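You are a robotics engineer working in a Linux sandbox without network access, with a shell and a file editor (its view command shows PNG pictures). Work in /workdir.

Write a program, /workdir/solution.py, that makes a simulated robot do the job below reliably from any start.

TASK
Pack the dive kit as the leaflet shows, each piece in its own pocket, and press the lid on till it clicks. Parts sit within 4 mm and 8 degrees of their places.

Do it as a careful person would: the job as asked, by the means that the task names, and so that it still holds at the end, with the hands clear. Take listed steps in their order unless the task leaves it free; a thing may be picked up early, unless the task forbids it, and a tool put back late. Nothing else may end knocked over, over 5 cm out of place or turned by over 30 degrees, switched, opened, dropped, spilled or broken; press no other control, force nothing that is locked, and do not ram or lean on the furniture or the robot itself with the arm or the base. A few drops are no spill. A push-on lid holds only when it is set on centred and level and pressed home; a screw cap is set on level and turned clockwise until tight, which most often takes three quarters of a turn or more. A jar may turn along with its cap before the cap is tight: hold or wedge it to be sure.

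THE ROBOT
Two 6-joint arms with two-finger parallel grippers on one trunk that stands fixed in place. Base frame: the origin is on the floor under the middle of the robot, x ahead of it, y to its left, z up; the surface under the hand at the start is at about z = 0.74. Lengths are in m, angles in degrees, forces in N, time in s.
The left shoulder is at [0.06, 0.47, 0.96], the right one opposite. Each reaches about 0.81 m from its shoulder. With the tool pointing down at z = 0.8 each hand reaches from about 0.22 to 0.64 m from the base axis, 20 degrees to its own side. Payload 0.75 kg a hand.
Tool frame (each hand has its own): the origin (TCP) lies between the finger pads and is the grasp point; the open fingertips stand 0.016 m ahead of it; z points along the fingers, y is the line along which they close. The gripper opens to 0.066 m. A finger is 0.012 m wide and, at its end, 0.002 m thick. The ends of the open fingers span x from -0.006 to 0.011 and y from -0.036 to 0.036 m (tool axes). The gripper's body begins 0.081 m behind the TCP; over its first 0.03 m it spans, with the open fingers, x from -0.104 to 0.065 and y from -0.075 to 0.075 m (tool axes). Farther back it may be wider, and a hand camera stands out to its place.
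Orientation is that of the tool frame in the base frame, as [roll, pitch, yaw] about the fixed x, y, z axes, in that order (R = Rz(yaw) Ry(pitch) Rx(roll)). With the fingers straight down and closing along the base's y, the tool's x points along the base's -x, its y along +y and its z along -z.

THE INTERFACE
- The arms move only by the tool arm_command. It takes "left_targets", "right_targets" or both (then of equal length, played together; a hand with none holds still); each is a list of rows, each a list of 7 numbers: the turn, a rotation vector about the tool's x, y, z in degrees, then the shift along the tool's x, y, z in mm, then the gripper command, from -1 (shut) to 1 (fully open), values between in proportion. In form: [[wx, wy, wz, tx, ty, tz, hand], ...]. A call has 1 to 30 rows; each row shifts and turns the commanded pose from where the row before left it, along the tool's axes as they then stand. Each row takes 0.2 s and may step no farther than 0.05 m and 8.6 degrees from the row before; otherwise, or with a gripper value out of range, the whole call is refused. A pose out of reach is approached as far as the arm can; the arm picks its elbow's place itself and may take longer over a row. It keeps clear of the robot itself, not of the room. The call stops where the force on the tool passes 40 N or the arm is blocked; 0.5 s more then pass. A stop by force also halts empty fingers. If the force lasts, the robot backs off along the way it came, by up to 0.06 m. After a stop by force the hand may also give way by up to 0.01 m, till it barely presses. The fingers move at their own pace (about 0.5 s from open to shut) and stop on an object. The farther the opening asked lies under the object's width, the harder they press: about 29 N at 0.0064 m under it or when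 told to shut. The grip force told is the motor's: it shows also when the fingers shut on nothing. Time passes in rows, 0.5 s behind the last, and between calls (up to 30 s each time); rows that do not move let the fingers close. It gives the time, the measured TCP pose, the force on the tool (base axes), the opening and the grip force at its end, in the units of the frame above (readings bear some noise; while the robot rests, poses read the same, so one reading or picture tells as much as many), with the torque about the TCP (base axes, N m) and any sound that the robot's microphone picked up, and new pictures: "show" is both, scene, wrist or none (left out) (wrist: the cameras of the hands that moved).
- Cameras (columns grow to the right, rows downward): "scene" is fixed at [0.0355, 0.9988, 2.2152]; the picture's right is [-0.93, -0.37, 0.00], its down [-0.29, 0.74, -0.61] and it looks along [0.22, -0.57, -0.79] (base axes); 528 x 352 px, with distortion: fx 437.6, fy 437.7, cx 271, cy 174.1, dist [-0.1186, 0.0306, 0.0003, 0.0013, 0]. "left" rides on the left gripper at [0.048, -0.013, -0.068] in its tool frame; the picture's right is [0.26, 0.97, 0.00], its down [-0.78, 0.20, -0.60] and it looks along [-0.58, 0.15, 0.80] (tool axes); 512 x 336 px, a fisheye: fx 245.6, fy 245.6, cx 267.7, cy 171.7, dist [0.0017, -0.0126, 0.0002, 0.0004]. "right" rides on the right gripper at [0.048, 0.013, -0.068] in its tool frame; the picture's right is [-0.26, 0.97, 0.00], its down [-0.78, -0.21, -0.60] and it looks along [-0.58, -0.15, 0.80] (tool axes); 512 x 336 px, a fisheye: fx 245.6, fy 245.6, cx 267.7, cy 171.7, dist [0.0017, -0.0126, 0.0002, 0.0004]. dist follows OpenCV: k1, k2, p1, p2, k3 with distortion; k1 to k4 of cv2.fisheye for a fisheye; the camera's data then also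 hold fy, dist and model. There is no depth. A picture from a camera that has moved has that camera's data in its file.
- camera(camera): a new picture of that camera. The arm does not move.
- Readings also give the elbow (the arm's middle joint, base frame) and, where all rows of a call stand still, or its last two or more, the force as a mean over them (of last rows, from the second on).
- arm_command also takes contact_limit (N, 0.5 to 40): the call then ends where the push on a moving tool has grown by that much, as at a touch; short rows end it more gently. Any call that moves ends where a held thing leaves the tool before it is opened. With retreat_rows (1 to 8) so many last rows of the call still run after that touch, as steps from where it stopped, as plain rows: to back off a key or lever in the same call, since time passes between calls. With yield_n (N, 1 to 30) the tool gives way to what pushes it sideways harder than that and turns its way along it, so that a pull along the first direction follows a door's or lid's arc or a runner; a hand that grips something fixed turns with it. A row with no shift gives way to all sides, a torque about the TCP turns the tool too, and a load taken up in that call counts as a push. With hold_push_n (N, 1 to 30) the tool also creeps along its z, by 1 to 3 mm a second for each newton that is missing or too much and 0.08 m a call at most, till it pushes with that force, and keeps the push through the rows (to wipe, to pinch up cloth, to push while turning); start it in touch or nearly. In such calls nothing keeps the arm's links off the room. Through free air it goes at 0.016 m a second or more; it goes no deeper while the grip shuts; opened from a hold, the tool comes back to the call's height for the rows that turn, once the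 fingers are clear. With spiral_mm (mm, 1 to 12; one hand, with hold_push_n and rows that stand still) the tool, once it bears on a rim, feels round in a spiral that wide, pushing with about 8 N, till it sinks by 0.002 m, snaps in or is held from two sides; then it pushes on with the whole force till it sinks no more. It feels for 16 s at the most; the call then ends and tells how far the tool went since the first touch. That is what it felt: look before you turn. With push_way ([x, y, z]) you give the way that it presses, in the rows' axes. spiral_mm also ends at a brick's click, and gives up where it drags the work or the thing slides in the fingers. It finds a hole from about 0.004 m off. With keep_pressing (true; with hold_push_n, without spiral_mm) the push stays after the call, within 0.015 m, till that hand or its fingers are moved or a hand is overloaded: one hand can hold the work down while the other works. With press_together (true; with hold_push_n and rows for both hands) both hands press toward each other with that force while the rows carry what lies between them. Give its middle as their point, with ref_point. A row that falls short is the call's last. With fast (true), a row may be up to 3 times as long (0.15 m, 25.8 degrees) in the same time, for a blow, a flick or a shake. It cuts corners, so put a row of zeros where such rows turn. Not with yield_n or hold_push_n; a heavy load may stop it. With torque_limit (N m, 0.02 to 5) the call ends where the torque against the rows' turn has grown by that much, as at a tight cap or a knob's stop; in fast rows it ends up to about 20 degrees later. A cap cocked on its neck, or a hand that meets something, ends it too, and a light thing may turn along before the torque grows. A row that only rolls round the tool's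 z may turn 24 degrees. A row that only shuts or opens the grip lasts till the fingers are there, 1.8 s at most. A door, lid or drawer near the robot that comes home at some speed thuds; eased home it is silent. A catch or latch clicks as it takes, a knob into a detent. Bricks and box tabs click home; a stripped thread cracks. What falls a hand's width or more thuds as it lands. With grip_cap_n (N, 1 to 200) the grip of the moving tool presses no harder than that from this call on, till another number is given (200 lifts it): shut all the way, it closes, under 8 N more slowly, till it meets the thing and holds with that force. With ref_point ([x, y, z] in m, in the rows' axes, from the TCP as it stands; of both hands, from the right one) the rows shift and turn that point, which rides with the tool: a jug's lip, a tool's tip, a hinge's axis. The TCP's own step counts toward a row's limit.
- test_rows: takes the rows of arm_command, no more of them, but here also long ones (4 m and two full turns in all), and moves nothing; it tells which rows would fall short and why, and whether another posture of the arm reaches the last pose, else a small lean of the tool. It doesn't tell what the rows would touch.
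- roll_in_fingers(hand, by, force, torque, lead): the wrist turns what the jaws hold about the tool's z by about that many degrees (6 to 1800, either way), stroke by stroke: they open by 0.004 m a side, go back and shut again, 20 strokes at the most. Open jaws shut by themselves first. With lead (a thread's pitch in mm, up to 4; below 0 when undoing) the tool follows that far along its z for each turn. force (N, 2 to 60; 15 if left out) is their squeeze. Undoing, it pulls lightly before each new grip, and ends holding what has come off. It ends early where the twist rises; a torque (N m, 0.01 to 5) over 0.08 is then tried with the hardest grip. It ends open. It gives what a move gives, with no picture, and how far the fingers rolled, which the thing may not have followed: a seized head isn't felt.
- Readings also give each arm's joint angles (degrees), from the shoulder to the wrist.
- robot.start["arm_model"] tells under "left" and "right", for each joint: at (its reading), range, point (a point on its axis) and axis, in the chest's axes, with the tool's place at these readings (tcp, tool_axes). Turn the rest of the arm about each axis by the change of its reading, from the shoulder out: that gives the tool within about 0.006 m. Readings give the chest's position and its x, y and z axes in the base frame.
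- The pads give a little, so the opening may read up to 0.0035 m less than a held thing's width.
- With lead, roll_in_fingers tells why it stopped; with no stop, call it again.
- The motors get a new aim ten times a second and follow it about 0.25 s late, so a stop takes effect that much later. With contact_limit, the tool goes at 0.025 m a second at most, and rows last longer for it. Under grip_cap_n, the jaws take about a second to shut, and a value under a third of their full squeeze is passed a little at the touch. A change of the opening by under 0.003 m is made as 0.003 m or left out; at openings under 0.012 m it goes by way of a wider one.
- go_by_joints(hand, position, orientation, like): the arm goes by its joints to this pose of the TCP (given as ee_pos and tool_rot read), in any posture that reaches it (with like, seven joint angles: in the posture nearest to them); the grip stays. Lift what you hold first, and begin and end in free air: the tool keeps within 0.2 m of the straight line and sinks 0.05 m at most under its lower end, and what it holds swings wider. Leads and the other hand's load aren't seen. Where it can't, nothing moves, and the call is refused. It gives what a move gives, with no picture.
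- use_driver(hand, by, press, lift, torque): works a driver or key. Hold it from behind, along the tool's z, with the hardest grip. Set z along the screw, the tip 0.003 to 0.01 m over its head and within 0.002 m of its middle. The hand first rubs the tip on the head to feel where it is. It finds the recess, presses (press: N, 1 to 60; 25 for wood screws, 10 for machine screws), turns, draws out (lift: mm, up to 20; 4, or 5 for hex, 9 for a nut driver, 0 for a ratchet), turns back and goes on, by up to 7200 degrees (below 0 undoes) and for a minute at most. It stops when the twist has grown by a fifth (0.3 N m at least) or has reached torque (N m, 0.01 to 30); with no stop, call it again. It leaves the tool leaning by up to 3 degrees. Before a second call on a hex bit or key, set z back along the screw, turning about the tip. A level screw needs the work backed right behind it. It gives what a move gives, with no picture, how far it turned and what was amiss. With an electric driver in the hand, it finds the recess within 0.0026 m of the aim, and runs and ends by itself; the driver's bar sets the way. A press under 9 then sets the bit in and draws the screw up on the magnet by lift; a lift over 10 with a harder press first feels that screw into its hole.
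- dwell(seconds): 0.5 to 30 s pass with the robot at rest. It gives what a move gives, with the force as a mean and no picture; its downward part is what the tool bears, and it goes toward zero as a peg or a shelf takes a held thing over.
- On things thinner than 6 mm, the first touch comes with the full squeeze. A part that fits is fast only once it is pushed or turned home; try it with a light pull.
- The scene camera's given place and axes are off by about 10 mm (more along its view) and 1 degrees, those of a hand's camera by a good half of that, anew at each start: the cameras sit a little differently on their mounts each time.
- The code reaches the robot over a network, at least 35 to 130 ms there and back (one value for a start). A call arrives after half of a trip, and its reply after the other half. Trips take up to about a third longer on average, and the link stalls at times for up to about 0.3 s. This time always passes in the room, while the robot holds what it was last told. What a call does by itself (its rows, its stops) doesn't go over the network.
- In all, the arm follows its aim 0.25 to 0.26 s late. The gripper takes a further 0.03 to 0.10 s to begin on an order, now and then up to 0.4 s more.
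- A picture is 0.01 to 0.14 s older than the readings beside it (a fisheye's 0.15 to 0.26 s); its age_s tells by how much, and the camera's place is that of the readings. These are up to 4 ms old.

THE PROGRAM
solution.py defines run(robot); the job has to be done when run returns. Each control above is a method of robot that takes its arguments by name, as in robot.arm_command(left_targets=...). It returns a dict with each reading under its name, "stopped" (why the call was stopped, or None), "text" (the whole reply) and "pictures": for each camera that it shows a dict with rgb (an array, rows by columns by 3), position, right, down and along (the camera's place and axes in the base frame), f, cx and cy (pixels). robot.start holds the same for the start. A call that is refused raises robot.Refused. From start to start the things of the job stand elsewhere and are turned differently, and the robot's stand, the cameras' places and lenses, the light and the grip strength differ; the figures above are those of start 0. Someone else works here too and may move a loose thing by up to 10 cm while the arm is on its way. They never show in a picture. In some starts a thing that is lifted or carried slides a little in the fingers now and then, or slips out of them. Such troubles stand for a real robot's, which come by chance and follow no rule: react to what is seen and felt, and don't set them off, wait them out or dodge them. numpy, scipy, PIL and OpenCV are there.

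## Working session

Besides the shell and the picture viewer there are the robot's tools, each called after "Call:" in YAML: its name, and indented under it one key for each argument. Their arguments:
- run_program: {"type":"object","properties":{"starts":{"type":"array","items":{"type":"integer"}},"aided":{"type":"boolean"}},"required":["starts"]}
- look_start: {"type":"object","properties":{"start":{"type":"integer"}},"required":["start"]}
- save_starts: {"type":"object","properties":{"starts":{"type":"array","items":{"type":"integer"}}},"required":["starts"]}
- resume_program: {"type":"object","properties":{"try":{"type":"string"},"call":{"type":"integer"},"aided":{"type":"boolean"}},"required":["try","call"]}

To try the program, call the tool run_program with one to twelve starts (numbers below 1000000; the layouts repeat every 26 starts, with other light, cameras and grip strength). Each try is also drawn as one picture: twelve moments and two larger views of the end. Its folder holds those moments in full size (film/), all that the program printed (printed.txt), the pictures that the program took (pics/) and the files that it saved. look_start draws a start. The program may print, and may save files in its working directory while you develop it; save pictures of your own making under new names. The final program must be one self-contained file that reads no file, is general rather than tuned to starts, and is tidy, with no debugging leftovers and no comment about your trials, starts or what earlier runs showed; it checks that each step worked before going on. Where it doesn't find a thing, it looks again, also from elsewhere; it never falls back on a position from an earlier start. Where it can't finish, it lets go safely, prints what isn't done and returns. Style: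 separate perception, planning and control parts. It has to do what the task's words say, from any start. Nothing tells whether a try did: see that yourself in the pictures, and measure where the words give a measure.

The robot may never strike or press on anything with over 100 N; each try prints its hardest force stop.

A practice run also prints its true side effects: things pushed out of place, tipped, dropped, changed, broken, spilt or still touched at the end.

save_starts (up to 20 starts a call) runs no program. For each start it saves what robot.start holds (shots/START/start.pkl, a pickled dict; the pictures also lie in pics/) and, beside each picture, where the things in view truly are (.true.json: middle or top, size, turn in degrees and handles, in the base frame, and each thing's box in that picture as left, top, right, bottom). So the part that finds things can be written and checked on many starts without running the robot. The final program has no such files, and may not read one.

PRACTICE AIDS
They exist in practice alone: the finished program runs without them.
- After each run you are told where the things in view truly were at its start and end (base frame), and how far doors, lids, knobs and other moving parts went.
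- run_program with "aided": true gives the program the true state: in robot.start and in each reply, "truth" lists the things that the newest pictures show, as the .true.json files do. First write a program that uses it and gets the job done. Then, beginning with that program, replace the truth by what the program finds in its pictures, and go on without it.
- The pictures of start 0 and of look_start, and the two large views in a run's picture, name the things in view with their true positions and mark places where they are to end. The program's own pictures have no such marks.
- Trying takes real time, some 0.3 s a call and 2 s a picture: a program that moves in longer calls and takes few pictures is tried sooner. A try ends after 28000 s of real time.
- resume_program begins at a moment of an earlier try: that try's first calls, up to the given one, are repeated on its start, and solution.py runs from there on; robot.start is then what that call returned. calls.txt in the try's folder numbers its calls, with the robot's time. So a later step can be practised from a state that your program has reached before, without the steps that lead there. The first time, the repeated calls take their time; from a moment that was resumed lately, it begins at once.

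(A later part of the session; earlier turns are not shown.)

Call:
run_program:
  starts: [28,30,33,36,38,40]
  aided: true

```text
start 28: the program ran to its end; ended at 11740 s after 3294 calls; force stops 0; side effects: kit screw0 on the floor; picture: runs/029_start28/film.png
truly, at the start (base frame, m): silver housing middle [0.631, -0.188, 0.768], turned -25.0 degrees; kit camera middle [0.671, -0.316, 0.761], turned -121.0 degrees; twin charger middle [0.596, -0.469, 0.76], turned -64.0 degrees; yellow float middle [0.393, -0.173, 0.762], turned -27.0 degrees; green dive light middle [0.503, -0.452, 0.763], turned 39.0 degrees; blue buckle middle [0.585, -0.388, 0.761], turned -46.0 degrees; blue buckle middle [0.318, -0.473, 0.753], turned -12.0 degrees; red filter middle [0.5, -0.21, 0.774], turned 0.0 degrees; purple filter middle [0.5, -0.24, 0.774], turned 0.0 degrees; orange filter middle [0.5, -0.18, 0.774], turned 0.0 degrees; white battery middle [0.566, -0.298, 0.765], turned -33.0 degrees; white battery middle [0.5, -0.315, 0.769], turned 0.0 degrees; white battery middle [0.5, -0.345, 0.769], turned 0.0 degrees; black knob screw middle [0.333, -0.547, 0.762], turned -33.0 degrees; black knob screw middle [0.643, -0.551, 0.762], turned -4.0 degrees; clear case lid middle [0.565, 0.348, 0.778], turned -91.0 degrees
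truly, at the end (base frame, m): silver housing middle [0.56, 0.119, 0.786], turned -89.0 degrees; kit camera middle [0.562, 0.035, 0.789], turned -91.0 degrees; twin charger middle [0.803, -0.372, 0.762], turned 6.0 degrees; yellow float middle [0.445, 0.099, 0.787], turned 90.0 degrees; green dive light middle [0.497, -0.057, 0.787], turned -21.0 degrees; blue buckle middle [0.445, 0.0, 0.79], turned -90.0 degrees; blue buckle middle [0.445, -0.06, 0.79], turned -90.0 degrees; red filter middle [0.497, 0.145, 0.782], turned 0.0 degrees; purple filter middle [0.496, 0.119, 0.782], turned 0.0 degrees; orange filter middle [0.498, 0.09, 0.782], turned 0.0 degrees; white battery middle [0.497, 0.053, 0.786], turned 0.0 degrees; white battery middle [0.497, 0.025, 0.786], turned -180.0 degrees; white battery middle [0.497, -0.004, 0.786], turned -180.0 degrees; black knob screw middle [0.579, -0.087, 0.784], turned -157.0 degrees; clear case lid middle [0.565, 0.348, 0.778], turned -91.0 degrees; knob holder middle [0.436, -0.405, 0.759], turned -90.0 degrees
not be found
Setback: the screw cannot be found
Setback: the screw cannot be found
Setback: the screw cannot be found
Setback: the screw cannot be found
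Setback: the screw cannot be found
Setback: no hand can take the charger
Setback: no hand can take the charger
Setback: the light cannot be found
Setback: the light cannot be found
Setback: the light cannot be found
Setback: the light cannot be found
Setback: the light cannot be found
Setback: the light cannot be found
Setback: the light cannot be found
Setback: the light cannot be found
Setback: the light cannot be found
Setback: the light cannot be found
Setback: the screw cannot be found
Setback: the screw cannot be found
Setback: the screw cannot be found
Setback: the screw cannot be found
Setback: the screw cannot be found
Setback: the screw cannot be found
Setback: the screw cannot be found
Setback: the screw cannot be found
Setback: the screw cannot be found
Setback: the screw cannot be found
Setback: the screw cannot be found
Setback: the screw cannot be found
Setback: the screw cannot be found
Setback: the screw cannot be found
Setback: the screw cannot be found
Setback: the screw cannot be found
Setback: the screw cannot be found
Setback: the screw cannot be found
Setback: the screw cannot be found
Setback: the screw cannot be found
Setback: no hand can take the charger
Setback: no hand can take the charger
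Setback: the light cannot be found
Setback: the light cannot be found
Setback: the light cannot be found
Setback: the light cannot be found
Setback: the light cannot be found
Setback: the light cannot be found
Setback: the light cannot be found
Setback: the light cannot be found
Setback: the light cannot be found
Setback: the light cannot be found
Setback: the screw cannot be found
Setback: the screw cannot be found
Setback: the screw cannot be found
Setback: the screw cannot be found
Setback: the screw cannot be found
Setback: the screw cannot be found
Setback: the screw cannot be found
Setback: the screw cannot be found
Setback: the screw cannot be found
Setback: the screw cannot be found
Setback: the screw cannot be found
Setback: the screw cannot be found
Setback: the screw cannot be found
Setback: the screw cannot be found
Setback: the screw cannot be found
Setback: the screw cannot be found
Setback: the screw cannot be found
Setback: the screw cannot be found
Setback: the screw cannot be found
Setback: the screw cannot be found
Not packed: charger, light, screw, screw
The lid is not on.

start 30: the program ran to its end; ended at 2625 s after 1016 calls; force stops 0; side effects: none; picture: runs/029_start30/film.png
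truly, at the start (base frame, m): silver housing middle [0.623, -0.204, 0.768], turned -129.0 degrees; kit camera middle [0.335, -0.293, 0.763], turned 79.0 degrees; twin charger middle [0.62, -0.327, 0.762], turned -6.0 degrees; yellow float middle [0.358, -0.092, 0.762], turned -105.0 degrees; green dive light middle [0.5, -0.433, 0.763], turned -2.0 degrees; blue buckle middle [0.309, -0.207, 0.757], turned -103.0 degrees; blue buckle middle [0.694, -0.463, 0.753], turned -162.0 degrees; red filter middle [0.5, -0.21, 0.774], turned 0.0 degrees; purple filter middle [0.5, -0.24, 0.774], turned 0.0 degrees; orange filter middle [0.5, -0.18, 0.774], turned 0.0 degrees; white battery middle [0.523, -0.515, 0.757], turned -131.0 degrees; white battery middle [0.5, -0.315, 0.769], turned 0.0 degrees; white battery middle [0.5, -0.345, 0.769], turned 0.0 degrees; black knob screw middle [0.42, -0.315, 0.761], turned 114.0 degrees; black knob screw middle [0.343, -0.477, 0.765], turned -161.0 degrees; clear case lid middle [0.576, 0.336, 0.779], turned 13.0 degrees
truly, at the end (base frame, m): silver housing middle [0.561, 0.117, 0.786], turned -90.0 degrees; kit camera middle [0.559, 0.033, 0.789], turned -90.0 degrees; twin charger middle [0.56, -0.034, 0.788], turned 90.0 degrees; yellow float middle [0.443, 0.098, 0.787], turned -90.0 degrees; green dive light middle [0.496, -0.058, 0.787], turned 167.0 degrees; blue buckle middle [0.444, -0.061, 0.79], turned -90.0 degrees; blue buckle middle [0.444, 0.001, 0.79], turned -90.0 degrees; red filter middle [0.496, 0.145, 0.782], turned 0.0 degrees; purple filter middle [0.496, 0.117, 0.782], turned 179.0 degrees; orange filter middle [0.497, 0.089, 0.782], turned 0.0 degrees; white battery middle [0.495, -0.004, 0.786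], turned 0.0 degrees; white battery middle [0.497, 0.052, 0.786], turned 180.0 degrees; white battery middle [0.495, 0.024, 0.786], turned 180.0 degrees; black knob screw middle [0.578, -0.089, 0.784], turned 139.0 degrees; black knob screw middle [0.343, -0.477, 0.765], turned -161.0 degrees; clear case lid middle [0.576, 0.336, 0.779], turned 13.0 degrees
the screw cannot be found
Setback: the screw cannot be found
Setback: the screw cannot be found
Setback: the screw cannot be found
Setback: the screw cannot be found
Setback: the screw cannot be found
Setback: the red filter cannot be found
Setback: the red filter cannot be found
Setback: the red filter cannot be found
Setback: the red filter cannot be found
Setback: the red filter cannot be found
Setback: the red filter cannot be found
Setback: the red filter cannot be found
Setback: the red filter cannot be found
Setback: the red filter cannot be found
Setback: the red filter cannot be found
Setback: the screw cannot be found
Setback: the screw cannot be found
Setback: the screw cannot be found
Setback: the screw cannot be found
Setback: the screw cannot be found
Setback: the screw cannot be found
Setback: the screw cannot be found
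Setback: the screw cannot be found
Setback: the screw cannot be found
Setback: the screw cannot be found
Setback: the red filter cannot be found
Setback: the red filter cannot be found
Setback: the red filter cannot be found
Setback: the red filter cannot be found
Setback: the red filter cannot be found
Setback: the red filter cannot be found
Setback: the red filter cannot be found
Setback: the red filter cannot be found
Setback: the red filter cannot be found
Setback: the red filter cannot be found
Setback: the screw cannot be found
Setback: the screw cannot be found
Setback: the screw cannot be found
Setback: the screw cannot be found
Setback: the screw cannot be found
Setback: the screw cannot be found
Setback: the screw cannot be found
Setback: the screw cannot be found
Setback: the screw cannot be found
Setback: the screw cannot be found
Setback: the red filter cannot be found
Setback: the red filter cannot be found
Setback: the red filter cannot be found
Setback: the red filter cannot be found
Setback: the red filter cannot be found
Setback: the red filter cannot be found
Setback: the red filter cannot be found
Setback: the red filter cannot be found
Setback: the red filter cannot be found
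Setback: the red filter cannot be found
Setback: the screw cannot be found
Setback: the screw cannot be found
Setback: the screw cannot be found
Setback: the screw cannot be found
Setback: the screw cannot be found
Setback: the screw cannot be found
Setback: the screw cannot be found
Setback: the screw cannot be found
Setback: the screw cannot be found
Setback: the screw cannot be found
Not packed: red filter, screw
The lid is not on.

start 33: the program ran to its end; ended at 3205 s after 1133 calls; force stops 0; side effects: none; picture: runs/029_start33/film.png
truly, at the start (base frame, m): silver housing middle [0.61, -0.19, 0.768], turned -85.0 degrees; kit camera middle [0.376, -0.296, 0.763], turned 32.0 degrees; twin charger middle [0.61, -0.448, 0.762], turned 32.0 degrees; yellow float middle [0.339, -0.133, 0.762], turned 123.0 degrees; green dive light middle [0.701, -0.255, 0.755], turned 102.0 degrees; blue buckle middle [0.366, -0.51, 0.753], turned -49.0 degrees; blue buckle middle [0.539, -0.504, 0.753], turned -7.0 degrees; red filter middle [0.5, -0.21, 0.774], turned 0.0 degrees; purple filter middle [0.5, -0.24, 0.774], turned 0.0 degrees; orange filter middle [0.5, -0.18, 0.774], turned 0.0 degrees; white battery middle [0.462, -0.503, 0.757], turned 35.0 degrees; white battery middle [0.5, -0.315, 0.769], turned 0.0 degrees; white battery middle [0.5, -0.345, 0.769], turned 0.0 degrees; black knob screw middle [0.616, -0.371, 0.761], turned 121.0 degrees; black knob screw middle [0.753, -0.365, 0.762], turned 101.0 degrees; clear case lid middle [0.5, 0.308, 0.779], turned 0.0 degrees
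truly, at the end (base frame, m): silver housing middle [0.56, 0.117, 0.786], turned -91.0 degrees; kit camera middle [0.559, 0.034, 0.789], turned -90.0 degrees; twin charger middle [0.559, -0.035, 0.788], turned 90.0 degrees; yellow float middle [0.444, 0.097, 0.787], turned 90.0 degrees; green dive light middle [0.495, -0.058, 0.787], turned -62.0 degrees; blue buckle middle [0.445, -0.06, 0.79], turned 90.0 degrees; blue buckle middle [0.444, 0.0, 0.79], turned 90.0 degrees; red filter middle [0.495, 0.145, 0.782], turned 179.0 degrees; purple filter middle [0.496, 0.116, 0.782], turned -180.0 degrees; orange filter middle [0.496, 0.089, 0.782], turned 0.0 degrees; white battery middle [0.495, -0.005, 0.786], turned 180.0 degrees; white battery middle [0.496, 0.052, 0.786], turned -180.0 degrees; white battery middle [0.495, 0.023, 0.786], turned 0.0 degrees; black knob screw middle [0.577, -0.089, 0.783], turned 124.0 degrees; black knob screw middle [0.541, -0.088, 0.784], turned -101.0 degrees; clear case lid middle [0.5, 0.308, 0.779], turned 0.0 degrees
Setback: let fall
Setback: the housing cannot be found
Setback: the housing cannot be found
Setback: the housing cannot be found
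Setback: the housing cannot be found
Setback: the housing cannot be found
Setback: the housing cannot be found
Setback: the housing cannot be found
Setback: the housing cannot be found
Setback: let fall
Setback: the camera cannot be found
Setback: let fall
Setback: let fall
Setback: let fall
Setback: let fall
Setback: let fall
Setback: let fall
Setback: let fall
Setback: the housing cannot be found
Setback: the housing cannot be found
Setback: the housing cannot be found
Setback: the housing cannot be found
Setback: the housing cannot be found
Setback: the housing cannot be found
Setback: the housing cannot be found
Setback: the housing cannot be found
Setback: the housing cannot be found
Setback: the housing cannot be found
Setback: the housing cannot be found
Setback: the housing cannot be found
Setback: the housing cannot be found
Setback: the housing cannot be found
Setback: the housing cannot be found
Setback: the housing cannot be found
Setback: the housing cannot be found
Setback: the housing cannot be found
Setback: the housing cannot be found
Setback: the housing cannot be found
Setback: the housing cannot be found
Setback: the housing cannot be found
Setback: the housing cannot be found
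Setback: the housing cannot be found
Setback: the housing cannot be found
Setback: the housing cannot be found
Setback: the housing cannot be found
Setback: the housing cannot be found
Setback: the housing cannot be found
Setback: the housing cannot be found
Setback: the housing cannot be found
Setback: the housing cannot be found
Setback: the housing cannot be found
Setback: the housing cannot be found
Setback: the housing cannot be found
Setback: the housing cannot be found
Setback: the housing cannot be found
Setback: the housing cannot be found
Setback: the housing cannot be found
Setback: the housing cannot be found
Not packed: housing
The lid is not on.

start 36: the program did not end by itself; ended at 19016 s after 9828 calls; force stops 5, the hardest at 40 N; side effects: kit float on the floor; kit battery0 is still touched; picture: runs/029_start36/film.png
truly, at the start (base frame, m): silver housing middle [0.364, -0.04, 0.768], turned -99.0 degrees; kit camera middle [0.598, -0.259, 0.763], turned 41.0 degrees; twin charger middle [0.521, -0.431, 0.762], turned 87.0 degrees; yellow float middle [0.405, -0.183, 0.762], turned -64.0 degrees; green dive light middle [0.361, -0.52, 0.755], turned -40.0 degrees; blue buckle middle [0.316, -0.237, 0.759], turned 22.0 degrees; blue buckle middle [0.548, -0.505, 0.753], turned -147.0 degrees; red filter middle [0.5, -0.21, 0.774], turned 0.0 degrees; purple filter middle [0.5, -0.24, 0.774], turned 0.0 degrees; orange filter middle [0.5, -0.18, 0.774], turned 0.0 degrees; white battery middle [0.605, -0.389, 0.765], turned 52.0 degrees; white battery middle [0.472, -0.386, 0.765], turned -95.0 degrees; white battery middle [0.5, -0.345, 0.769], turned 0.0 degrees; black knob screw middle [0.622, -0.544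, 0.762], turned -26.0 degrees; black knob screw middle [0.593, -0.438, 0.761], turned 127.0 degrees; clear case lid middle [0.5, 0.308, 0.779], turned 0.0 degrees
truly, at the end (base frame, m): silver housing middle [0.365, 0.0, 0.788], turned -104.0 degrees; kit camera middle [0.566, 0.023, 0.789], turned -90.0 degrees; twin charger middle [0.565, -0.047, 0.794], turned 90.0 degrees; green dive light middle [0.502, -0.07, 0.787], turned -95.0 degrees; blue buckle middle [0.362, -0.102, 0.761], turned -150.0 degrees; blue buckle middle [0.45, -0.012, 0.79], turned -90.0 degrees; red filter middle [0.5, 0.133, 0.782], turned -180.0 degrees; purple filter middle [0.5, 0.105, 0.782], turned 0.0 degrees; orange filter middle [0.501, 0.077, 0.782], turned -180.0 degrees; white battery middle [0.497, 0.05, 0.807], turned -180.0 degrees; white battery middle [0.501, 0.012, 0.795], turned 0.0 degrees; white battery middle [0.501, 0.039, 0.786], turned -180.0 degrees; black knob screw middle [0.529, -0.109, 0.801], turned 30.0 degrees; black knob screw middle [0.551, -0.105, 0.797], turned 76.0 degrees; clear case lid middle [0.5, 0.298, 0.779], turned 0.0 degrees; orange kit case middle [0.515, 0.018, 0.768], turned -90.0 degrees
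passed its limit at 40 N (the readings are from after the stop); the commanded pose is now the measured one
Setback: stopped in row 2 (left hand): the force on the tool passed its limit at 40 N (the readings are from after the stop); the commanded pose is now the measured one
Setback: stopped in row 2 (left hand): the force on the tool passed its limit at 40 N (the readings are from after the stop); the commanded pose is now the measured one
Setback: the fingers met something on their way to the battery
Setback: the fingers did not get hold of the battery
Setback: let fall
Setback: the screw cannot be found
Setback: stopped in row 2 (right hand): the held thing left the tool; the commanded pose is now the measured one
Setback: the housing cannot be found
Setback: stopped in row 2 (right hand): the force on the tool passed its limit at 40 N (the readings are from after the stop); the commanded pose is now the measured one
Setback: the fingers met something on their way to the charger
Setback: stopped in row 10 (right hand): the held thing left the tool; the commanded pose is now the measured one
Setback: the light cannot be found
Setback: the light cannot be found
Setback: the light cannot be found
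Setback: the light cannot be found
Setback: the light cannot be found
Setback: the light cannot be found
Setback: the light cannot be found
Setback: the light cannot be found
Setback: the light cannot be found
Setback: the light cannot be found
Setback: the buckle has to be taken anew
Setback: the buckle has to be taken anew
Setback: the buckle has to be taken anew
Setback: the buckle has to be taken anew
Setback: the buckle has to be taken anew
Setback: the buckle has to be taken anew
Setback: the float cannot be found
Setback: the float cannot be found
Setback: the float cannot be found
Setback: the float cannot be found
Setback: the float cannot be found
Setback: the float cannot be found
Setback: the float cannot be found
Setback: the float cannot be found
Setback: the float cannot be found
Setback: the float cannot be found
Setback: the orange filter cannot be found
Setback: the orange filter cannot be found
Setback: the orange filter is not where it was
Setback: the orange filter cannot be found
Setback: the orange filter is not where it was
Setback: the orange filter cannot be found
Setback: the orange filter is not where it was
Setback: the orange filter cannot be found
Setback: the orange filter cannot be found
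Setback: the orange filter cannot be found

start 38: the program ran to its end; ended at 2367 s after 822 calls; force stops 0; side effects: none; picture: runs/029_start38/film.png
truly, at the start (base frame, m): silver housing middle [0.652, -0.239, 0.768], turned 104.0 degrees; kit camera middle [0.749, -0.33, 0.755], turned 145.0 degrees; twin charger middle [0.591, -0.442, 0.762], turned 76.0 degrees; yellow float middle [0.351, 0.002, 0.762], turned -128.0 degrees; green dive light middle [0.405, -0.295, 0.763], turned 45.0 degrees; blue buckle middle [0.367, -0.391, 0.761], turned -103.0 degrees; blue buckle middle [0.341, -0.263, 0.761], turned 168.0 degrees; red filter middle [0.5, -0.26, 0.774], turned 0.0 degrees; purple filter middle [0.5, -0.29, 0.774], turned 0.0 degrees; orange filter middle [0.5, -0.23, 0.774], turned 0.0 degrees; white battery middle [0.398, -0.525, 0.757], turned 165.0 degrees; white battery middle [0.5, -0.365, 0.769], turned 0.0 degrees; white battery middle [0.5, -0.395, 0.769], turned 0.0 degrees; black knob screw middle [0.664, -0.5, 0.76], turned -72.0 degrees; black knob screw middle [0.379, -0.564, 0.762], turned 69.0 degrees; clear case lid middle [0.475, 0.251, 0.779], turned -177.0 degrees
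truly, at the end (base frame, m): silver housing middle [0.56, 0.069, 0.786], turned -90.0 degrees; kit camera middle [0.56, -0.015, 0.789], turned -90.0 degrees; twin charger middle [0.56, -0.084, 0.788], turned 90.0 degrees; yellow float middle [0.445, 0.048, 0.787], turned -90.0 degrees; green dive light middle [0.497, -0.108, 0.787], turned -37.0 degrees; blue buckle middle [0.445, -0.109, 0.79], turned 90.0 degrees; blue buckle middle [0.445, -0.05, 0.79], turned -90.0 degrees; red filter middle [0.497, 0.095, 0.782], turned -180.0 degrees; purple filter middle [0.701, -0.051, 0.745], turned 170.0 degrees; orange filter middle [0.701, -0.09, 0.751], turned 86.0 degrees; white battery middle [0.497, -0.053, 0.786], turned 0.0 degrees; white battery middle [0.497, 0.003, 0.786], turned -180.0 degrees; white battery middle [0.496, -0.026, 0.786], turned -180.0 degrees; black knob screw middle [0.578, -0.138, 0.783], turned -175.0 degrees; black knob screw middle [0.541, -0.137, 0.783], turned 144.0 degrees; clear case lid middle [0.475, 0.251, 0.779], turned -177.0 degrees
Setback: let fall
Setback: let fall
Setback: let fall
Setback: let fall
Setback: let fall
Setback: stopped in row 6 (left hand): the held thing left the tool; the commanded pose is now the measured one
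Setback: let fall
Setback: no hand can take the purple filter
Setback: no hand can take the purple filter
Setback: let fall
Setback: no hand can take the orange filter
Setback: no hand can take the orange filter
Setback: no hand can take the purple filter
Setback: no hand can take the purple filter
Setback: no hand can take the orange filter
Setback: no hand can take the orange filter
Setback: no hand can take the purple filter
Setback: no hand can take the purple filter
Setback: no hand can take the orange filter
Setback: no hand can take the orange filter
Setback: no hand can take the purple filter
Setback: no hand can take the purple filter
Setback: no hand can take the orange filter
Setback: no hand can take the orange filter
Setback: no hand can take the purple filter
Setback: no hand can take the purple filter
Setback: no hand can take the orange filter
Setback: no hand can take the orange filter
Not packed: purple filter, orange filter
The lid is not on.

start 40: the program ran to its end; ended at 2104 s after 866 calls; force stops 0; side effects: none; picture: runs/029_start40/film.png
truly, at the start (base frame, m): silver housing middle [0.711, -0.376, 0.76], turned 180.0 degrees; kit camera middle [0.602, -0.35, 0.763], turned -31.0 degrees; twin charger middle [0.353, -0.409, 0.762], turned -132.0 degrees; yellow float middle [0.359, -0.252, 0.762], turned 166.0 degrees; green dive light middle [0.643, -0.154, 0.763], turned -88.0 degrees; blue buckle middle [0.315, -0.172, 0.757], turned 90.0 degrees; blue buckle middle [0.542, -0.512, 0.753], turned 165.0 degrees; red filter middle [0.5, -0.21, 0.774], turned 0.0 degrees; purple filter middle [0.5, -0.24, 0.774], turned 0.0 degrees; orange filter middle [0.5, -0.18, 0.774], turned 0.0 degrees; white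 battery middle [0.631, -0.253, 0.765], turned 117.0 degrees; white battery middle [0.5, -0.315, 0.769], turned 0.0 degrees; white battery middle [0.5, -0.345, 0.769], turned 0.0 degrees; black knob screw middle [0.361, -0.065, 0.761], turned -178.0 degrees; black knob screw middle [0.588, -0.448, 0.77], turned -95.0 degrees; clear case lid middle [0.468, 0.341, 0.779], turned 1.0 degrees
truly, at the end (base frame, m): silver housing middle [0.56, 0.119, 0.786], turned -91.0 degrees; kit camera middle [0.559, 0.035, 0.789], turned -90.0 degrees; twin charger middle [0.56, -0.034, 0.788], turned 90.0 degrees; yellow float middle [0.444, 0.098, 0.787], turned 89.0 degrees; green dive light middle [0.495, -0.057, 0.787], turned -150.0 degrees; blue buckle middle [0.443, 0.001, 0.79], turned -90.0 degrees; blue buckle middle [0.443, -0.06, 0.79], turned 90.0 degrees; red filter middle [0.496, 0.145, 0.782], turned 0.0 degrees; purple filter middle [0.495, 0.118, 0.782], turned -180.0 degrees; orange filter middle [0.495, 0.09, 0.782], turned -180.0 degrees; white battery middle [0.496, 0.053, 0.786], turned 0.0 degrees; white battery middle [0.496, 0.025, 0.786], turned 180.0 degrees; white battery middle [0.495, -0.003, 0.786], turned 180.0 degrees; black knob screw middle [0.577, -0.088, 0.783], turned 100.0 degrees; black knob screw middle [0.539, -0.088, 0.783], turned 24.0 degrees; clear case lid middle [0.542, 0.144, 0.815], turned 67.0 degrees
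Setback: let fall
Setback: let fall
Setback: let fall
Setback: let fall
Setback: let fall
Setback: the lid cannot be found
Setback: the lid cannot be found
Setback: the lid cannot be found
Setback: the lid cannot be found
Setback: the lid cannot be found
Setback: the lid cannot be found
Setback: the lid cannot be found
Setback: the lid cannot be found
Setback: the lid cannot be found
The lid is not on.
```

```bash
cd /workdir/runs; for s in 28 30 33 38 40; do echo "=== $s"; grep -nE "DROP|==|FAILED|FORGET|found|  done" 029_start$s/trace.txt | grep -v "PRINT" | awk 'NR>17' | cut -c1-125 | cut -d: -f2- | head -70; done
```

```text
=== 28
 108   done cpu 8s clock 308 real 276
 108 == camera
 136   done cpu 4s clock 361 real 318
 136 == charger
 138 FORGET charger [500  87 -28] err[24.3 55.6  6.3] yaw12.0 tilt13/0 <<<
 138    found charger 0.98 [557  63 -34] err[ 0.2 -1.4  0.2] yaw-0.5 tilt0/0
 140 FORGET buckle [419  76 -27] err[ 1.3 -1.1  0.3] yaw0.4 tilt0/0
 143    found buckle 0.59 [419  76 -26] err[ 0.6 -1.5  0.7] yaw0.1 tilt0/0
 153 DROP charger [403 108  97]
 157 FORGET charger [405 113 -30] err[ 49.  149.7   4. ] yaw-52.9 tilt46/0 <<<
 160    found charger 0.64 [404 284 -23] err[-9.2 -1.5  3. ] yaw0.0 tilt90/90 <<<
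 167   FAILED cpu 183s clock 544 real 622
 167 == light
 181 DROP light [ 94 -16  69]
 185 FORGET light [ 88 -14  -6] err[ -7.2 393.6  19. ] yaw0.0 tilt0/0 <<<
 264    found light 0.71 [ 88 -14  -1] err[ 0.  -0.   0.2] yaw0.0 tilt0/0
 266 FORGET light [ 88 -14  -1] err[ 0.  -0.   0.2] yaw0.0 tilt0/0
 266    found light 0.78 [ 88 -14  -1] err[0.  0.4 0.2] yaw0.0 tilt0/0
 268 FORGET light [ 88 -14  -1] err[0.  0.4 0.2] yaw0.0 tilt0/0
 268    found light 0.79 [ 88 -14  -1] err[-0.1  0.1  0.3] yaw0.0 tilt0/0
 270 FORGET light [ 88 -14  -1] err[-0.1  0.1  0.3] yaw0.0 tilt0/0
 270    found light 0.80 [ 88 -14  -1] err[-0.  -0.   0.2] yaw0.0 tilt0/0
 272 FORGET light [ 88 -14  -1] err[-0.  -0.   0.2] yaw0.0 tilt0/0
 272    found light 0.82 [ 88 -14  -1] err[-0.4  0.1  0.3] yaw0.0 tilt0/0
 276 FORGET light [ 88 -14  -1] err[-0.4  0.1  0.3] yaw0.0 tilt0/0
 276    found light 0.78 [ 88 -14  -1] err[-0.2  0.4  0.4] yaw0.0 tilt0/0
 278 FORGET light [ 88 -14  -1] err[-0.2  0.4  0.4] yaw0.0 tilt0/0
 278    found light 0.78 [ 88 -14  -1] err[-0.1  0.1  0.3] yaw0.0 tilt0/0
 280 FORGET light [ 88 -14  -1] err[-0.1  0.1  0.3] yaw0.0 tilt0/0
 280    found light 0.79 [ 88 -14  -1] err[-0.1  0.3  0.4] yaw0.0 tilt0/0
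 282 FORGET light [ 88 -14  -1] err[-0.1  0.3  0.4] yaw0.0 tilt0/0
 282    found light 0.82 [ 88 -14   0] err[ 0.1 -0.4  0.6] yaw0.0 tilt2/0
 286 FORGET light [ 88 -14   0] err[ 0.1 -0.4  0.6] yaw0.0 tilt2/0
 286    found light 0.81 [ 88 -14   0] err[-0.3  0.3  0.5] yaw0.0 tilt0/0
 288 FORGET light [ 88 -14   0] err[-0.3  0.3  0.5] yaw0.0 tilt0/0
 288    found light 0.81 [ 88 -14  -1] err[-0.1  0.2  0.4] yaw0.0 tilt0/0
 290 FORGET light [ 88 -14  -1] err[-0.1  0.2  0.4] yaw0.0 tilt0/0
 290    found light 0.81 [ 88 -14  -1] err[-0.3  0.   0.2] yaw0.0 tilt0/0
 292 FORGET light [ 88 -14  -1] err[-0.3  0.   0.2] yaw0.0 tilt0/0
 292    found light 0.81 [ 88 -14  -1] err[-0.1  0.1  0.3] yaw0.0 tilt0/0
 296 FORGET light [ 88 -14  -1] err[-0.1  0.1  0.3] yaw0.0 tilt0/0
 296    found light 0.80 [ 88 -14  -1] err[-0.2  0.2  0.2] yaw0.0 tilt0/0
 298 FORGET light [ 88 -14  -1] err[-0.2  0.2  0.2] yaw0.0 tilt0/0
 298    found light 0.81 [ 88 -14  -1] err[-0.2  0.   0.4] yaw0.0 tilt0/0
 300 FORGET light [ 88 -14  -1] err[-0.2  0.   0.4] yaw0.0 tilt0/0
 300    found light 0.78 [ 88 -14  -1] err[-0.2  0.   0.3] yaw0.0 tilt0/0
 302 FORGET light [ 88 -14  -1] err[-0.2  0.   0.3] yaw0.0 tilt0/0
 302    found light 0.82 [ 88 -14  -1] err[-0.3  0.3  0.4] yaw0.0 tilt0/0
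 306 FORGET light [ 88 -14  -1] err[-0.3  0.3  0.4] yaw0.0 tilt0/0
 306    found light 0.78 [ 88 -14  -1] err[-0.1  0.   0.2] yaw0.0 tilt0/0
 308 FORGET light [ 88 -14  -1] err[-0.1  0.   0.2] yaw0.0 tilt0/0
 308    found light 0.85 [ 88 -14   0] err[-0.2 -0.2  0.7] yaw0.0 tilt2/0
 310 FORGET light [ 88 -14   0] err[-0.2 -0.2  0.7] yaw0.0 tilt2/0
 310    found light 0.82 [ 88 -14   0] err[-0.1  0.1  0.5] yaw0.0 tilt0/0
 312 FORGET light [ 88 -14   0] err[-0.1  0.1  0.5] yaw0.0 tilt0/0
 312    found light 0.78 [ 88 -14   0] err[-0.2  0.2  0.5] yaw0.0 tilt0/0
 314   FAILED cpu 84s clock 1026 real 1082
 314 == buckle
 344   done cpu 10s clock 1078 real 1138
 344 == buckle
 378   done cpu 7s clock 1135 real 1195
 378 == float
 409   done cpu 8s clock 1196 real 1258
 409 == red filter
 516 DROP red filter [ 119 -139   88]
 520 FORGET red filter [ 122 -134  -30] err[ 10.4  56.6 -12. ] yaw17.1 tilt2/1 <<<
 524    found red filter 0.97 [ 106 -156  -18] err[-0.  -1.4 -0.3] yaw0.3 tilt0/0
 558   done cpu 28s clock 1467 real 1556
 558 == purple filter
 596 DROP purple filter [   2 -164  105]
=== 30
  86    found screw 0.58 [-99 -69  -4] err[ 98.  606.3  18.8] yaw0.0 tilt91/160 <<<
  99    found purple filter 0.94 [270  -9 -14] err[ 0.5 -0.4 -0.3] yaw-0.0 tilt0/0
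 101 FORGET housing [ 84 102  22] err[ 270.3 -116.    32.7] yaw0.0 tilt8/90 <<<
 104    found buckle 0.75 [ 237 -198  -30] err[ 3.4 -0.2  0.6] yaw1.7 tilt44/24 <<<
 118    found housing 0.73 [ -31 -168  -11] err[ 0.1 -0.7 -0.3] yaw0.0 tilt90/90
 164   done cpu 235s clock 610 real 794
 164 == camera
 194   done cpu 9s clock 676 real 864
 194 == charger
 231   done cpu 11s clock 745 real 941
 231 == light
 265   done cpu 3s clock 798 real 995
 265 == buckle
 277 DROP buckle [ 160 -126  142]
 281 FORGET buckle [ 157 -121  -30] err[80.3 79.1  1. ] yaw68.9 tilt49/25 <<<
 285    found buckle 0.63 [ 166 -104  -27] err[ 0.  -1.1 -0.3] yaw-0.2 tilt5/0 <<<
 287 FORGET buckle [ 166 -104  -27] err[ 0.  -1.1 -0.3] yaw-0.2 tilt5/0 <<<
 341   done cpu 79s clock 1030 real 1240
 341 == buckle
 356    found buckle 0.68 [ 165 -103  -27] err[ 0.6 -0.1 -0.2] yaw0.2 tilt0/0
 358 FORGET buckle [ 165 -103  -27] err[ 0.6 -0.1 -0.2] yaw0.2 tilt0/0
 386   FAILED cpu 52s clock 1205 real 1415
 386 == float
 399 DROP float [  16 -117   91]
 403 FORGET float [  24 -118  -30] err[33.8 97.7 -4. ] yaw5.9 tilt3/0 <<<
 406    found float 0.89 [  18 -130  -26] err[ 0.5 -0.6 -0.3] yaw0.4 tilt0/0
 406    found buckle 0.81 [ 166 -103  -27] err[ 1.  -1.1 -0.2] yaw1.5 tilt0/0
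 430   done cpu 13s clock 1294 real 1504
 430 == red filter
 466 DROP red filter [-114  -11   72]
 470 FORGET red filter [-114  -15  -18] err[130.1 143.3   0. ] yaw88.8 tilt0/0 <<<
 473    found red filter 0.90 [-116  -14   -6] err[-0.2  0.6  0.3] yaw0.4 tilt0/0
 475 FORGET red filter [-116  -14   -6] err[-0.2  0.6  0.3] yaw0.4 tilt0/0
 475    found red filter 0.91 [-115  -14   -6] err[-0.4  0.4  0.3] yaw-0.2 tilt0/0
 477 FORGET red filter [-115  -14   -6] err[-0.4  0.4  0.3] yaw-0.2 tilt0/0
 477    found red filter 0.88 [-116  -14   -6] err[-0.3  0.6  0.2] yaw-0.0 tilt0/0
 479 FORGET red filter [-116  -14   -6] err[-0.3  0.6  0.2] yaw-0.0 tilt0/0
 479    found red filter 0.88 [-116  -14   -6] err[-0.4  0.6  0.2] yaw-0.2 tilt0/0
 481 FORGET red filter [-116  -14   -6] err[-0.4  0.6  0.2] yaw-0.2 tilt0/0
 481    found red filter 0.87 [-116  -14   -6] err[-0.4  0.6  0.2] yaw-0.1 tilt0/0
 484 FORGET red filter [-116  -14   -6] err[-0.4  0.6  0.2] yaw-0.1 tilt0/0
 484    found red filter 0.88 [-116  -14   -6] err[-0.3  0.5  0.2] yaw-0.1 tilt0/0
 486 FORGET red filter [-116  -14   -6] err[-0.3  0.5  0.2] yaw-0.1 tilt0/0
 486    found red filter 0.86 [-116  -14   -6] err[-0.3  0.6  0.2] yaw0.0 tilt0/0
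 488 FORGET red filter [-116  -14   -6] err[-0.3  0.6  0.2] yaw0.0 tilt0/0
 488    found red filter 0.87 [-115  -14   -6] err[-0.2  0.4  0.1] yaw0.1 tilt0/0
 490 FORGET red filter [-115  -14   -6] err[-0.2  0.4  0.1] yaw0.1 tilt0/0
 490    found red filter 0.90 [-115  -14   -6] err[-0.3  0.4  0.2] yaw-0.1 tilt0/0
 493 FORGET red filter [-115  -14   -6] err[-0.3  0.4  0.2] yaw-0.1 tilt0/0
 493    found red filter 0.89 [-116  -14   -6] err[-0.3  0.8  0.2] yaw-0.1 tilt0/0
 495 FORGET red filter [-116  -14   -6] err[-0.3  0.8  0.2] yaw-0.1 tilt0/0
 495    found red filter 0.87 [-116  -14   -6] err[-0.3  0.6  0.2] yaw0.0 tilt0/0
 497 FORGET red filter [-116  -14   -6] err[-0.3  0.6  0.2] yaw0.0 tilt0/0
 497    found red filter 0.89 [-116  -15   -6] err[-0.8  0.5  0. ] yaw0.0 tilt0/0
 499 FORGET red filter [-116  -15   -6] err[-0.8  0.5  0. ] yaw0.0 tilt0/0
 499    found red filter 0.88 [-116  -14   -6] err[-0.2  0.6  0.2] yaw0.1 tilt0/0
 502 FORGET red filter [-116  -14   -6] err[-0.2  0.6  0.2] yaw0.1 tilt0/0
 502    found red filter 0.86 [-116  -14   -6] err[-0.4  0.7  0.1] yaw0.0 tilt0/0
 504 FORGET red filter [-116  -14   -6] err[-0.4  0.7  0.1] yaw0.0 tilt0/0
 504    found red filter 0.89 [-116  -14   -6] err[-0.3  0.6  0.2] yaw-0.0 tilt0/0
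 506 FORGET red filter [-116  -14   -6] err[-0.3  0.6  0.2] yaw-0.0 tilt0/0
 506    found red filter 0.87 [-116  -14   -6] err[-0.3  0.8  0.2] yaw-0.2 tilt0/0
 508 FORGET red filter [-116  -14   -6] err[-0.3  0.8  0.2] yaw-0.2 tilt0/0
 508    found red filter 0.87 [-116  -14   -6] err[-0.4  0.8  0.2] yaw-0.1 tilt0/0
 511 FORGET red filter [-116  -14   -6] err[-0.4  0.8  0.2] yaw-0.1 tilt0/0
 511    found red filter 0.89 [-116  -15   -6] err[-0.5  0.6  0.2] yaw-0.1 tilt0/0
 513 FORGET red filter [-116  -15   -6] err[-0.5  0.6  0.2] yaw-0.1 tilt0/0
 513    found red filter 0.89 [-116  -14   -6] err[-0.3  0.7  0.1] yaw-0.1 tilt0/0
 515 FORGET red filter [-116  -14   -6] err[-0.3  0.7  0.1] yaw-0.1 tilt0/0
 515    found red filter 0.91 [-116  -14   -6] err[-0.4  0.8  0.2] yaw-0.0 tilt0/0
=== 33
  82 DROP housing [-92  48  69]
  86 FORGET housing [-91  50 -12] err[195.9  60.6   8. ] yaw-0.1 tilt0/0 <<<
  90    found housing 0.95 [-88  51  -2] err[ 0.1 -0.4  0.4] yaw-0.0 tilt0/0
  92 FORGET housing [-88  51  -2] err[ 0.1 -0.4  0.4] yaw-0.0 tilt0/0
  92    found housing 1.00 [-88  51  -2] err[-0.5  0.4  0.2] yaw-0.0 tilt0/0
  94 FORGET housing [-88  51  -2] err[-0.5  0.4  0.2] yaw-0.0 tilt0/0
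  94    found housing 1.00 [-88  50  -2] err[-0.7 -0.   0.5] yaw-0.1 tilt0/0
  96 FORGET housing [-88  50  -2] err[-0.7 -0.   0.5] yaw-0.1 tilt0/0
  96    found housing 0.98 [-88  50  -2] err[-0.7 -0.2  0.4] yaw0.0 tilt0/0
  98 FORGET housing [-88  50  -2] err[-0.7 -0.2  0.4] yaw0.0 tilt0/0
 101    found housing 0.91 [-88  50  -2] err[-0.9 -0.5 -0. ] yaw0.1 tilt2/0
 104 FORGET housing [-88  50  -2] err[-0.9 -0.5 -0. ] yaw0.1 tilt2/0
 104    found housing 0.94 [-88  51  -1] err[0.  0.1 0.7] yaw0.5 tilt0/0
 106 FORGET housing [-88  51  -1] err[0.  0.1 0.7] yaw0.5 tilt0/0
 106    found housing 0.99 [-88  50  -1] err[-1.2  0.5  0.9] yaw0.6 tilt2/0
 108 FORGET housing [-88  50  -1] err[-1.2  0.5  0.9] yaw0.6 tilt2/0
 108    found housing 0.96 [-88  51  -2] err[-0.2  0.   0.3] yaw1.2 tilt0/0
 110 FORGET housing [-88  51  -2] err[-0.2  0.   0.3] yaw1.2 tilt0/0
 110    found housing 0.97 [-88  51  -2] err[-0.4  0.2  0.2] yaw1.3 tilt0/0
 113 FORGET housing [-88  51  -2] err[-0.4  0.2  0.2] yaw1.3 tilt0/0
 113    found housing 0.96 [-88  51  -2] err[-0.4 -0.1  0.2] yaw1.2 tilt0/0
 115 FORGET housing [-88  51  -2] err[-0.4 -0.1  0.2] yaw1.2 tilt0/0
 115    found housing 0.94 [-88  51  -2] err[-0.3  0.   0.2] yaw1.2 tilt0/0
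 117 FORGET housing [-88  51  -2] err[-0.3  0.   0.2] yaw1.2 tilt0/0
 117    found housing 0.96 [-88  50  -2] err[-0.7  0.2  0.2] yaw1.2 tilt0/0
 119 FORGET housing [-88  50  -2] err[-0.7  0.2  0.2] yaw1.2 tilt0/0
 119    found housing 0.94 [-88  51  -2] err[-0.3  0.2  0.2] yaw1.3 tilt0/0
 122 FORGET housing [-88  51  -2] err[-0.3  0.2  0.2] yaw1.3 tilt0/0
 122    found housing 0.95 [-88  51  -2] err[-0.5  0.2  0.4] yaw1.3 tilt0/0
 124 FORGET housing [-88  51  -2] err[-0.5  0.2  0.4] yaw1.3 tilt0/0
 124    found housing 0.91 [-88  50  -2] err[-0.7  0.2  0.5] yaw1.3 tilt0/0
 126 FORGET housing [-88  50  -2] err[-0.7  0.2  0.5] yaw1.3 tilt0/0
 126    found housing 0.96 [-88  51  -2] err[-0.5 -0.   0.3] yaw1.3 tilt0/0
 128 FORGET housing [-88  51  -2] err[-0.5 -0.   0.3] yaw1.3 tilt0/0
 128    found housing 0.99 [-88  50  -1] err[-1.   0.2  0.8] yaw0.8 tilt1/0
 131 FORGET housing [-88  50  -1] err[-1.   0.2  0.8] yaw0.8 tilt1/0
 131    found housing 0.91 [-88  51  -2] err[-0.5  0.2  0.2] yaw1.2 tilt0/0
 133 FORGET housing [-88  51  -2] err[-0.5  0.2  0.2] yaw1.2 tilt0/0
 133    found housing 0.94 [-88  51  -2] err[-0.4  0.2  0.3] yaw1.3 tilt0/0
 135 FORGET housing [-88  51  -2] err[-0.4  0.2  0.3] yaw1.3 tilt0/0
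 135    found housing 0.95 [-88  51  -2] err[-0.3  0.   0.3] yaw1.4 tilt0/0
 137 FORGET housing [-88  51  -2] err[-0.3  0.   0.3] yaw1.4 tilt0/0
 137    found housing 0.96 [-88  50  -2] err[-0.6  0.2  0.3] yaw1.1 tilt0/0
 140 FORGET housing [-88  50  -2] err[-0.6  0.2  0.3] yaw1.1 tilt0/0
 140    found housing 0.94 [-88  50  -2] err[-0.5  0.1  0.5] yaw1.4 tilt0/0
 142 FORGET housing [-88  50  -2] err[-0.5  0.1  0.5] yaw1.4 tilt0/0
 142    found housing 0.97 [-88  51  -2] err[-0.3  0.2  0.4] yaw1.4 tilt0/0
 144 FORGET housing [-88  51  -2] err[-0.3  0.2  0.4] yaw1.4 tilt0/0
 144    found housing 0.94 [-88  50  -2] err[-0.5 -0.1  0.3] yaw1.5 tilt0/0
 146 FORGET housing [-88  50  -2] err[-0.5 -0.1  0.3] yaw1.5 tilt0/0
 146    found housing 0.95 [-88  51  -2] err[-0.4  0.3  0.3] yaw1.2 tilt0/0
 149 FORGET housing [-88  51  -2] err[-0.4  0.3  0.3] yaw1.2 tilt0/0
 149    found housing 0.92 [-88  51  -2] err[-0.5  0.2  0.2] yaw1.3 tilt0/0
 151 FORGET housing [-88  51  -2] err[-0.5  0.2  0.2] yaw1.3 tilt0/0
 151    found housing 0.95 [-88  51  -2] err[-0.4  0.4  0. ] yaw1.2 tilt0/0
 153 FORGET housing [-88  51  -2] err[-0.4  0.4  0. ] yaw1.2 tilt0/0
 153    found housing 0.94 [-88  50  -2] err[-0.5  0.2  0.3] yaw1.2 tilt0/0
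 155 FORGET housing [-88  50  -2] err[-0.5  0.2  0.3] yaw1.2 tilt0/0
 155    found housing 0.96 [-88  51  -2] err[-0.3 -0.   0.2] yaw1.4 tilt0/0
 158 FORGET housing [-88  51  -2] err[-0.3 -0.   0.2] yaw1.4 tilt0/0
 158    found housing 0.96 [-88  51  -2] err[-0.5  0.2  0.3] yaw1.1 tilt0/0
 160 FORGET housing [-88  51  -2] err[-0.5  0.2  0.3] yaw1.1 tilt0/0
 160    found housing 0.97 [-88  51  -2] err[-0.4  0.1  0.2] yaw1.3 tilt0/0
 162 FORGET housing [-88  51  -2] err[-0.4  0.1  0.2] yaw1.3 tilt0/0
 162    found housing 0.94 [-88  51  -2] err[-0.4  0.1  0.5] yaw1.5 tilt0/0
 164 FORGET housing [-88  51  -2] err[-0.4  0.1  0.5] yaw1.5 tilt0/0
 164    found housing 0.96 [-88  50  -2] err[-0.6  0.2  0.4] yaw1.3 tilt0/0
 165   FAILED cpu 120s clock 532 real 566
 165 == camera
 178 DROP camera [ 74  36 185]
=== 38
  82 DROP housing [-62  14  65]
  86 FORGET housing [-42  15  10] err[159.1 130.6  30. ] yaw0.0 tilt0/0 <<<
  89    found housing 0.73 [-47  13  21] err[ 0.2 -0.1  0.7] yaw-0.2 tilt0/0
 114   done cpu 27s clock 346 real 308
 114 == camera
 159   done cpu 9s clock 437 real 383
 159 == charger
 172 DROP charger [104  63  73]
 176 FORGET charger [91 63 10] err[-18. 331.  36.] yaw13.2 tilt1/0 <<<
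 179    found charger 0.95 [90 63 14] err[ 0.1 -0.5  0.2] yaw0.2 tilt0/0
 210   done cpu 19s clock 546 real 497
 210 == light
 222 DROP light [ 99 -54  96]
 226 FORGET light [ 98 -53  -1] err[ 51.6 176.7  24. ] yaw0.0 tilt4/0 <<<
 229    found light 0.72 [ 98 -53  15] err[ 0.4 -0.4  0.4] yaw0.0 tilt0/0
 264   done cpu 12s clock 651 real 607
 264 == buckle
 276 DROP buckle [ 149 -106   94]
 280 FORGET buckle [ 148 -102  -30] err[67.2 94.  -3. ] yaw80.7 tilt21/0 <<<
 284    found buckle 0.82 [ 191 -146  -27] err[ 0.5 -0.2  0.2] yaw0.0 tilt90/90
 306   done cpu 37s clock 760 real 736
 306 == buckle
 333   done cpu 6s clock 813 real 793
 333 == float
 346 DROP float [-52 -89  88]
 350 FORGET float [-49 -87  10] err[70.6 27.  36. ] yaw27.2 tilt3/0 <<<
 353    found float 0.91 [-48 -88  14] err[ 0.  -0.6  0.5] yaw0.4 tilt0/0
 367 FORGET float [-49 -88  10] err[-1.2  0.2 -4. ] yaw-0.6 tilt1/0 <<<
 371    found float 0.92 [-50 -87  15] err[-0.3 -0.7  0.6] yaw0.2 tilt0/0
 410   done cpu 45s clock 974 real 981
 410 == red filter
 468   done cpu 9s clock 1088 real 1095
 468 == purple filter
 481 DROP purple filter [ 68  38 175]
 485 FORGET purple filter [56 45 -4] err[ 55.1 214.2  10. ] yaw0.5 tilt10/0 <<<
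 488    found purple filter 0.85 [ 32 191 -43] err[ 0.1 -0.9 -0.4] yaw0.0 tilt90/90
 494   FAILED cpu 55s clock 1195 real 1218
 494 == orange filter
 506 DROP orange filter [ 58  21 121]
 510 FORGET orange filter [58 44 -4] err[ 53.7 152.3  10. ] yaw-4.8 tilt9/0 <<<
 513    found orange filter 0.82 [ 71 191 -37] err[-0.1 -0.5 -0.3] yaw0.0 tilt93/91
 520   FAILED cpu 63s clock 1304 real 1354
 520 == battery
 555   done cpu 9s clock 1370 real 1440
 555 == battery
 582   done cpu 8s clock 1424 real 1499
 582 == battery
 613   done cpu 7s clock 1491 real 1565
 613 == screw
 659   done cpu 3s clock 1582 real 1652
 659 == screw
 723   done cpu 7s clock 1701 real 1766
 723 == check
 733 == purple filter
 739   FAILED cpu 50s clock 1796 real 1883
 739 == orange filter
 748   FAILED cpu 48s clock 1865 real 1970
 748 == check
 759 == purple filter
 765   FAILED cpu 50s clock 1964 real 2089
 765 == orange filter
 772   FAILED cpu 60s clock 2026 real 2185
 772 == check
 783 == purple filter
 789   FAILED cpu 53s clock 2130 real 2308
 789 == orange filter
 796   FAILED cpu 58s clock 2193 real 2402
 796 == check
 801 == purple filter
 807   FAILED cpu 51s clock 2273 real 2504
=== 40
  94   done cpu 9s clock 282 real 259
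  94 == camera
 149   done cpu 9s clock 395 real 347
 149 == charger
 182   done cpu 15s clock 460 real 417
 182 == light
 219   done cpu 5s clock 519 real 481
 219 == buckle
 232 DROP buckle [ 108 -114   83]
 236 FORGET buckle [ 106 -108  -30] err[87.3 95.3  1. ] yaw-83.3 tilt38/30 <<<
 240 FORGET screw [  95 -149  -27] err[21.8 -7.7  3.7] yaw0.0 tilt90/72 <<<
 240    found screw 0.90 [  87 -171  -31] err[-0.5  0.3 -0.1] yaw0.0 tilt72/72
 255    found buckle 0.63 [ 135 -132  -27] err[ 0.   0.3 -0. ] yaw0.0 tilt90/90
 293   done cpu 75s clock 734 real 731
 293 == buckle
 323   done cpu 7s clock 789 real 791
 323 == float
 351   done cpu 6s clock 839 real 845
 351 == red filter
 401   done cpu 17s clock 938 real 956
 401 == purple filter
 437 DROP purple filter [ -1 -99 123]
 441 FORGET purple filter [  1 -99 -30] err[ 47.   28.6 -12. ] yaw-84.8 tilt12/1 <<<
 444    found purple filter 0.65 [  13 -137  -18] err[ 4.8 -0.2 -4.3] yaw0.0 tilt0/90 <<<
 477   done cpu 16s clock 1090 real 1106
 477 == orange filter
 492 DROP orange filter [ 56  19 134]
 496 FORGET orange filter [44 23 10] err[ 33.9 165.9  24. ] yaw1.7 tilt5/0 <<<
 499    found orange filter 0.66 [ 42 -37  30] err[-3.6  0.   4.4] yaw0.0 tilt1/90 <<<
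 565   done cpu 29s clock 1265 real 1283
 565 == battery
 578 DROP battery [-13 -11  86]
 582 FORGET battery [-25 -10  -9] err[-131.3  307.    14. ] yaw63.4 tilt1/0 <<<
 585    found battery 0.89 [ -8 -15   6] err[0.7 0.4 1. ] yaw0.0 tilt90/90
 617   done cpu 28s clock 1375 real 1405
 617 == battery
 645   done cpu 8s clock 1428 real 1468
 645 == battery
 675   done cpu 8s clock 1485 real 1529
 675 == screw
 709   done cpu 3s clock 1546 real 1590
 709 == screw
 760   done cpu 10s clock 1645 real 1683
 760 == check
 777 == lid
 791 DROP lid [-107   12  239]
 795 FORGET lid [-99  21 -12] err[  62.5 -212.6   -3. ] yaw63.6 tilt19/0 <<<
 865   FAILED cpu 152s clock 2101 real 2151
```

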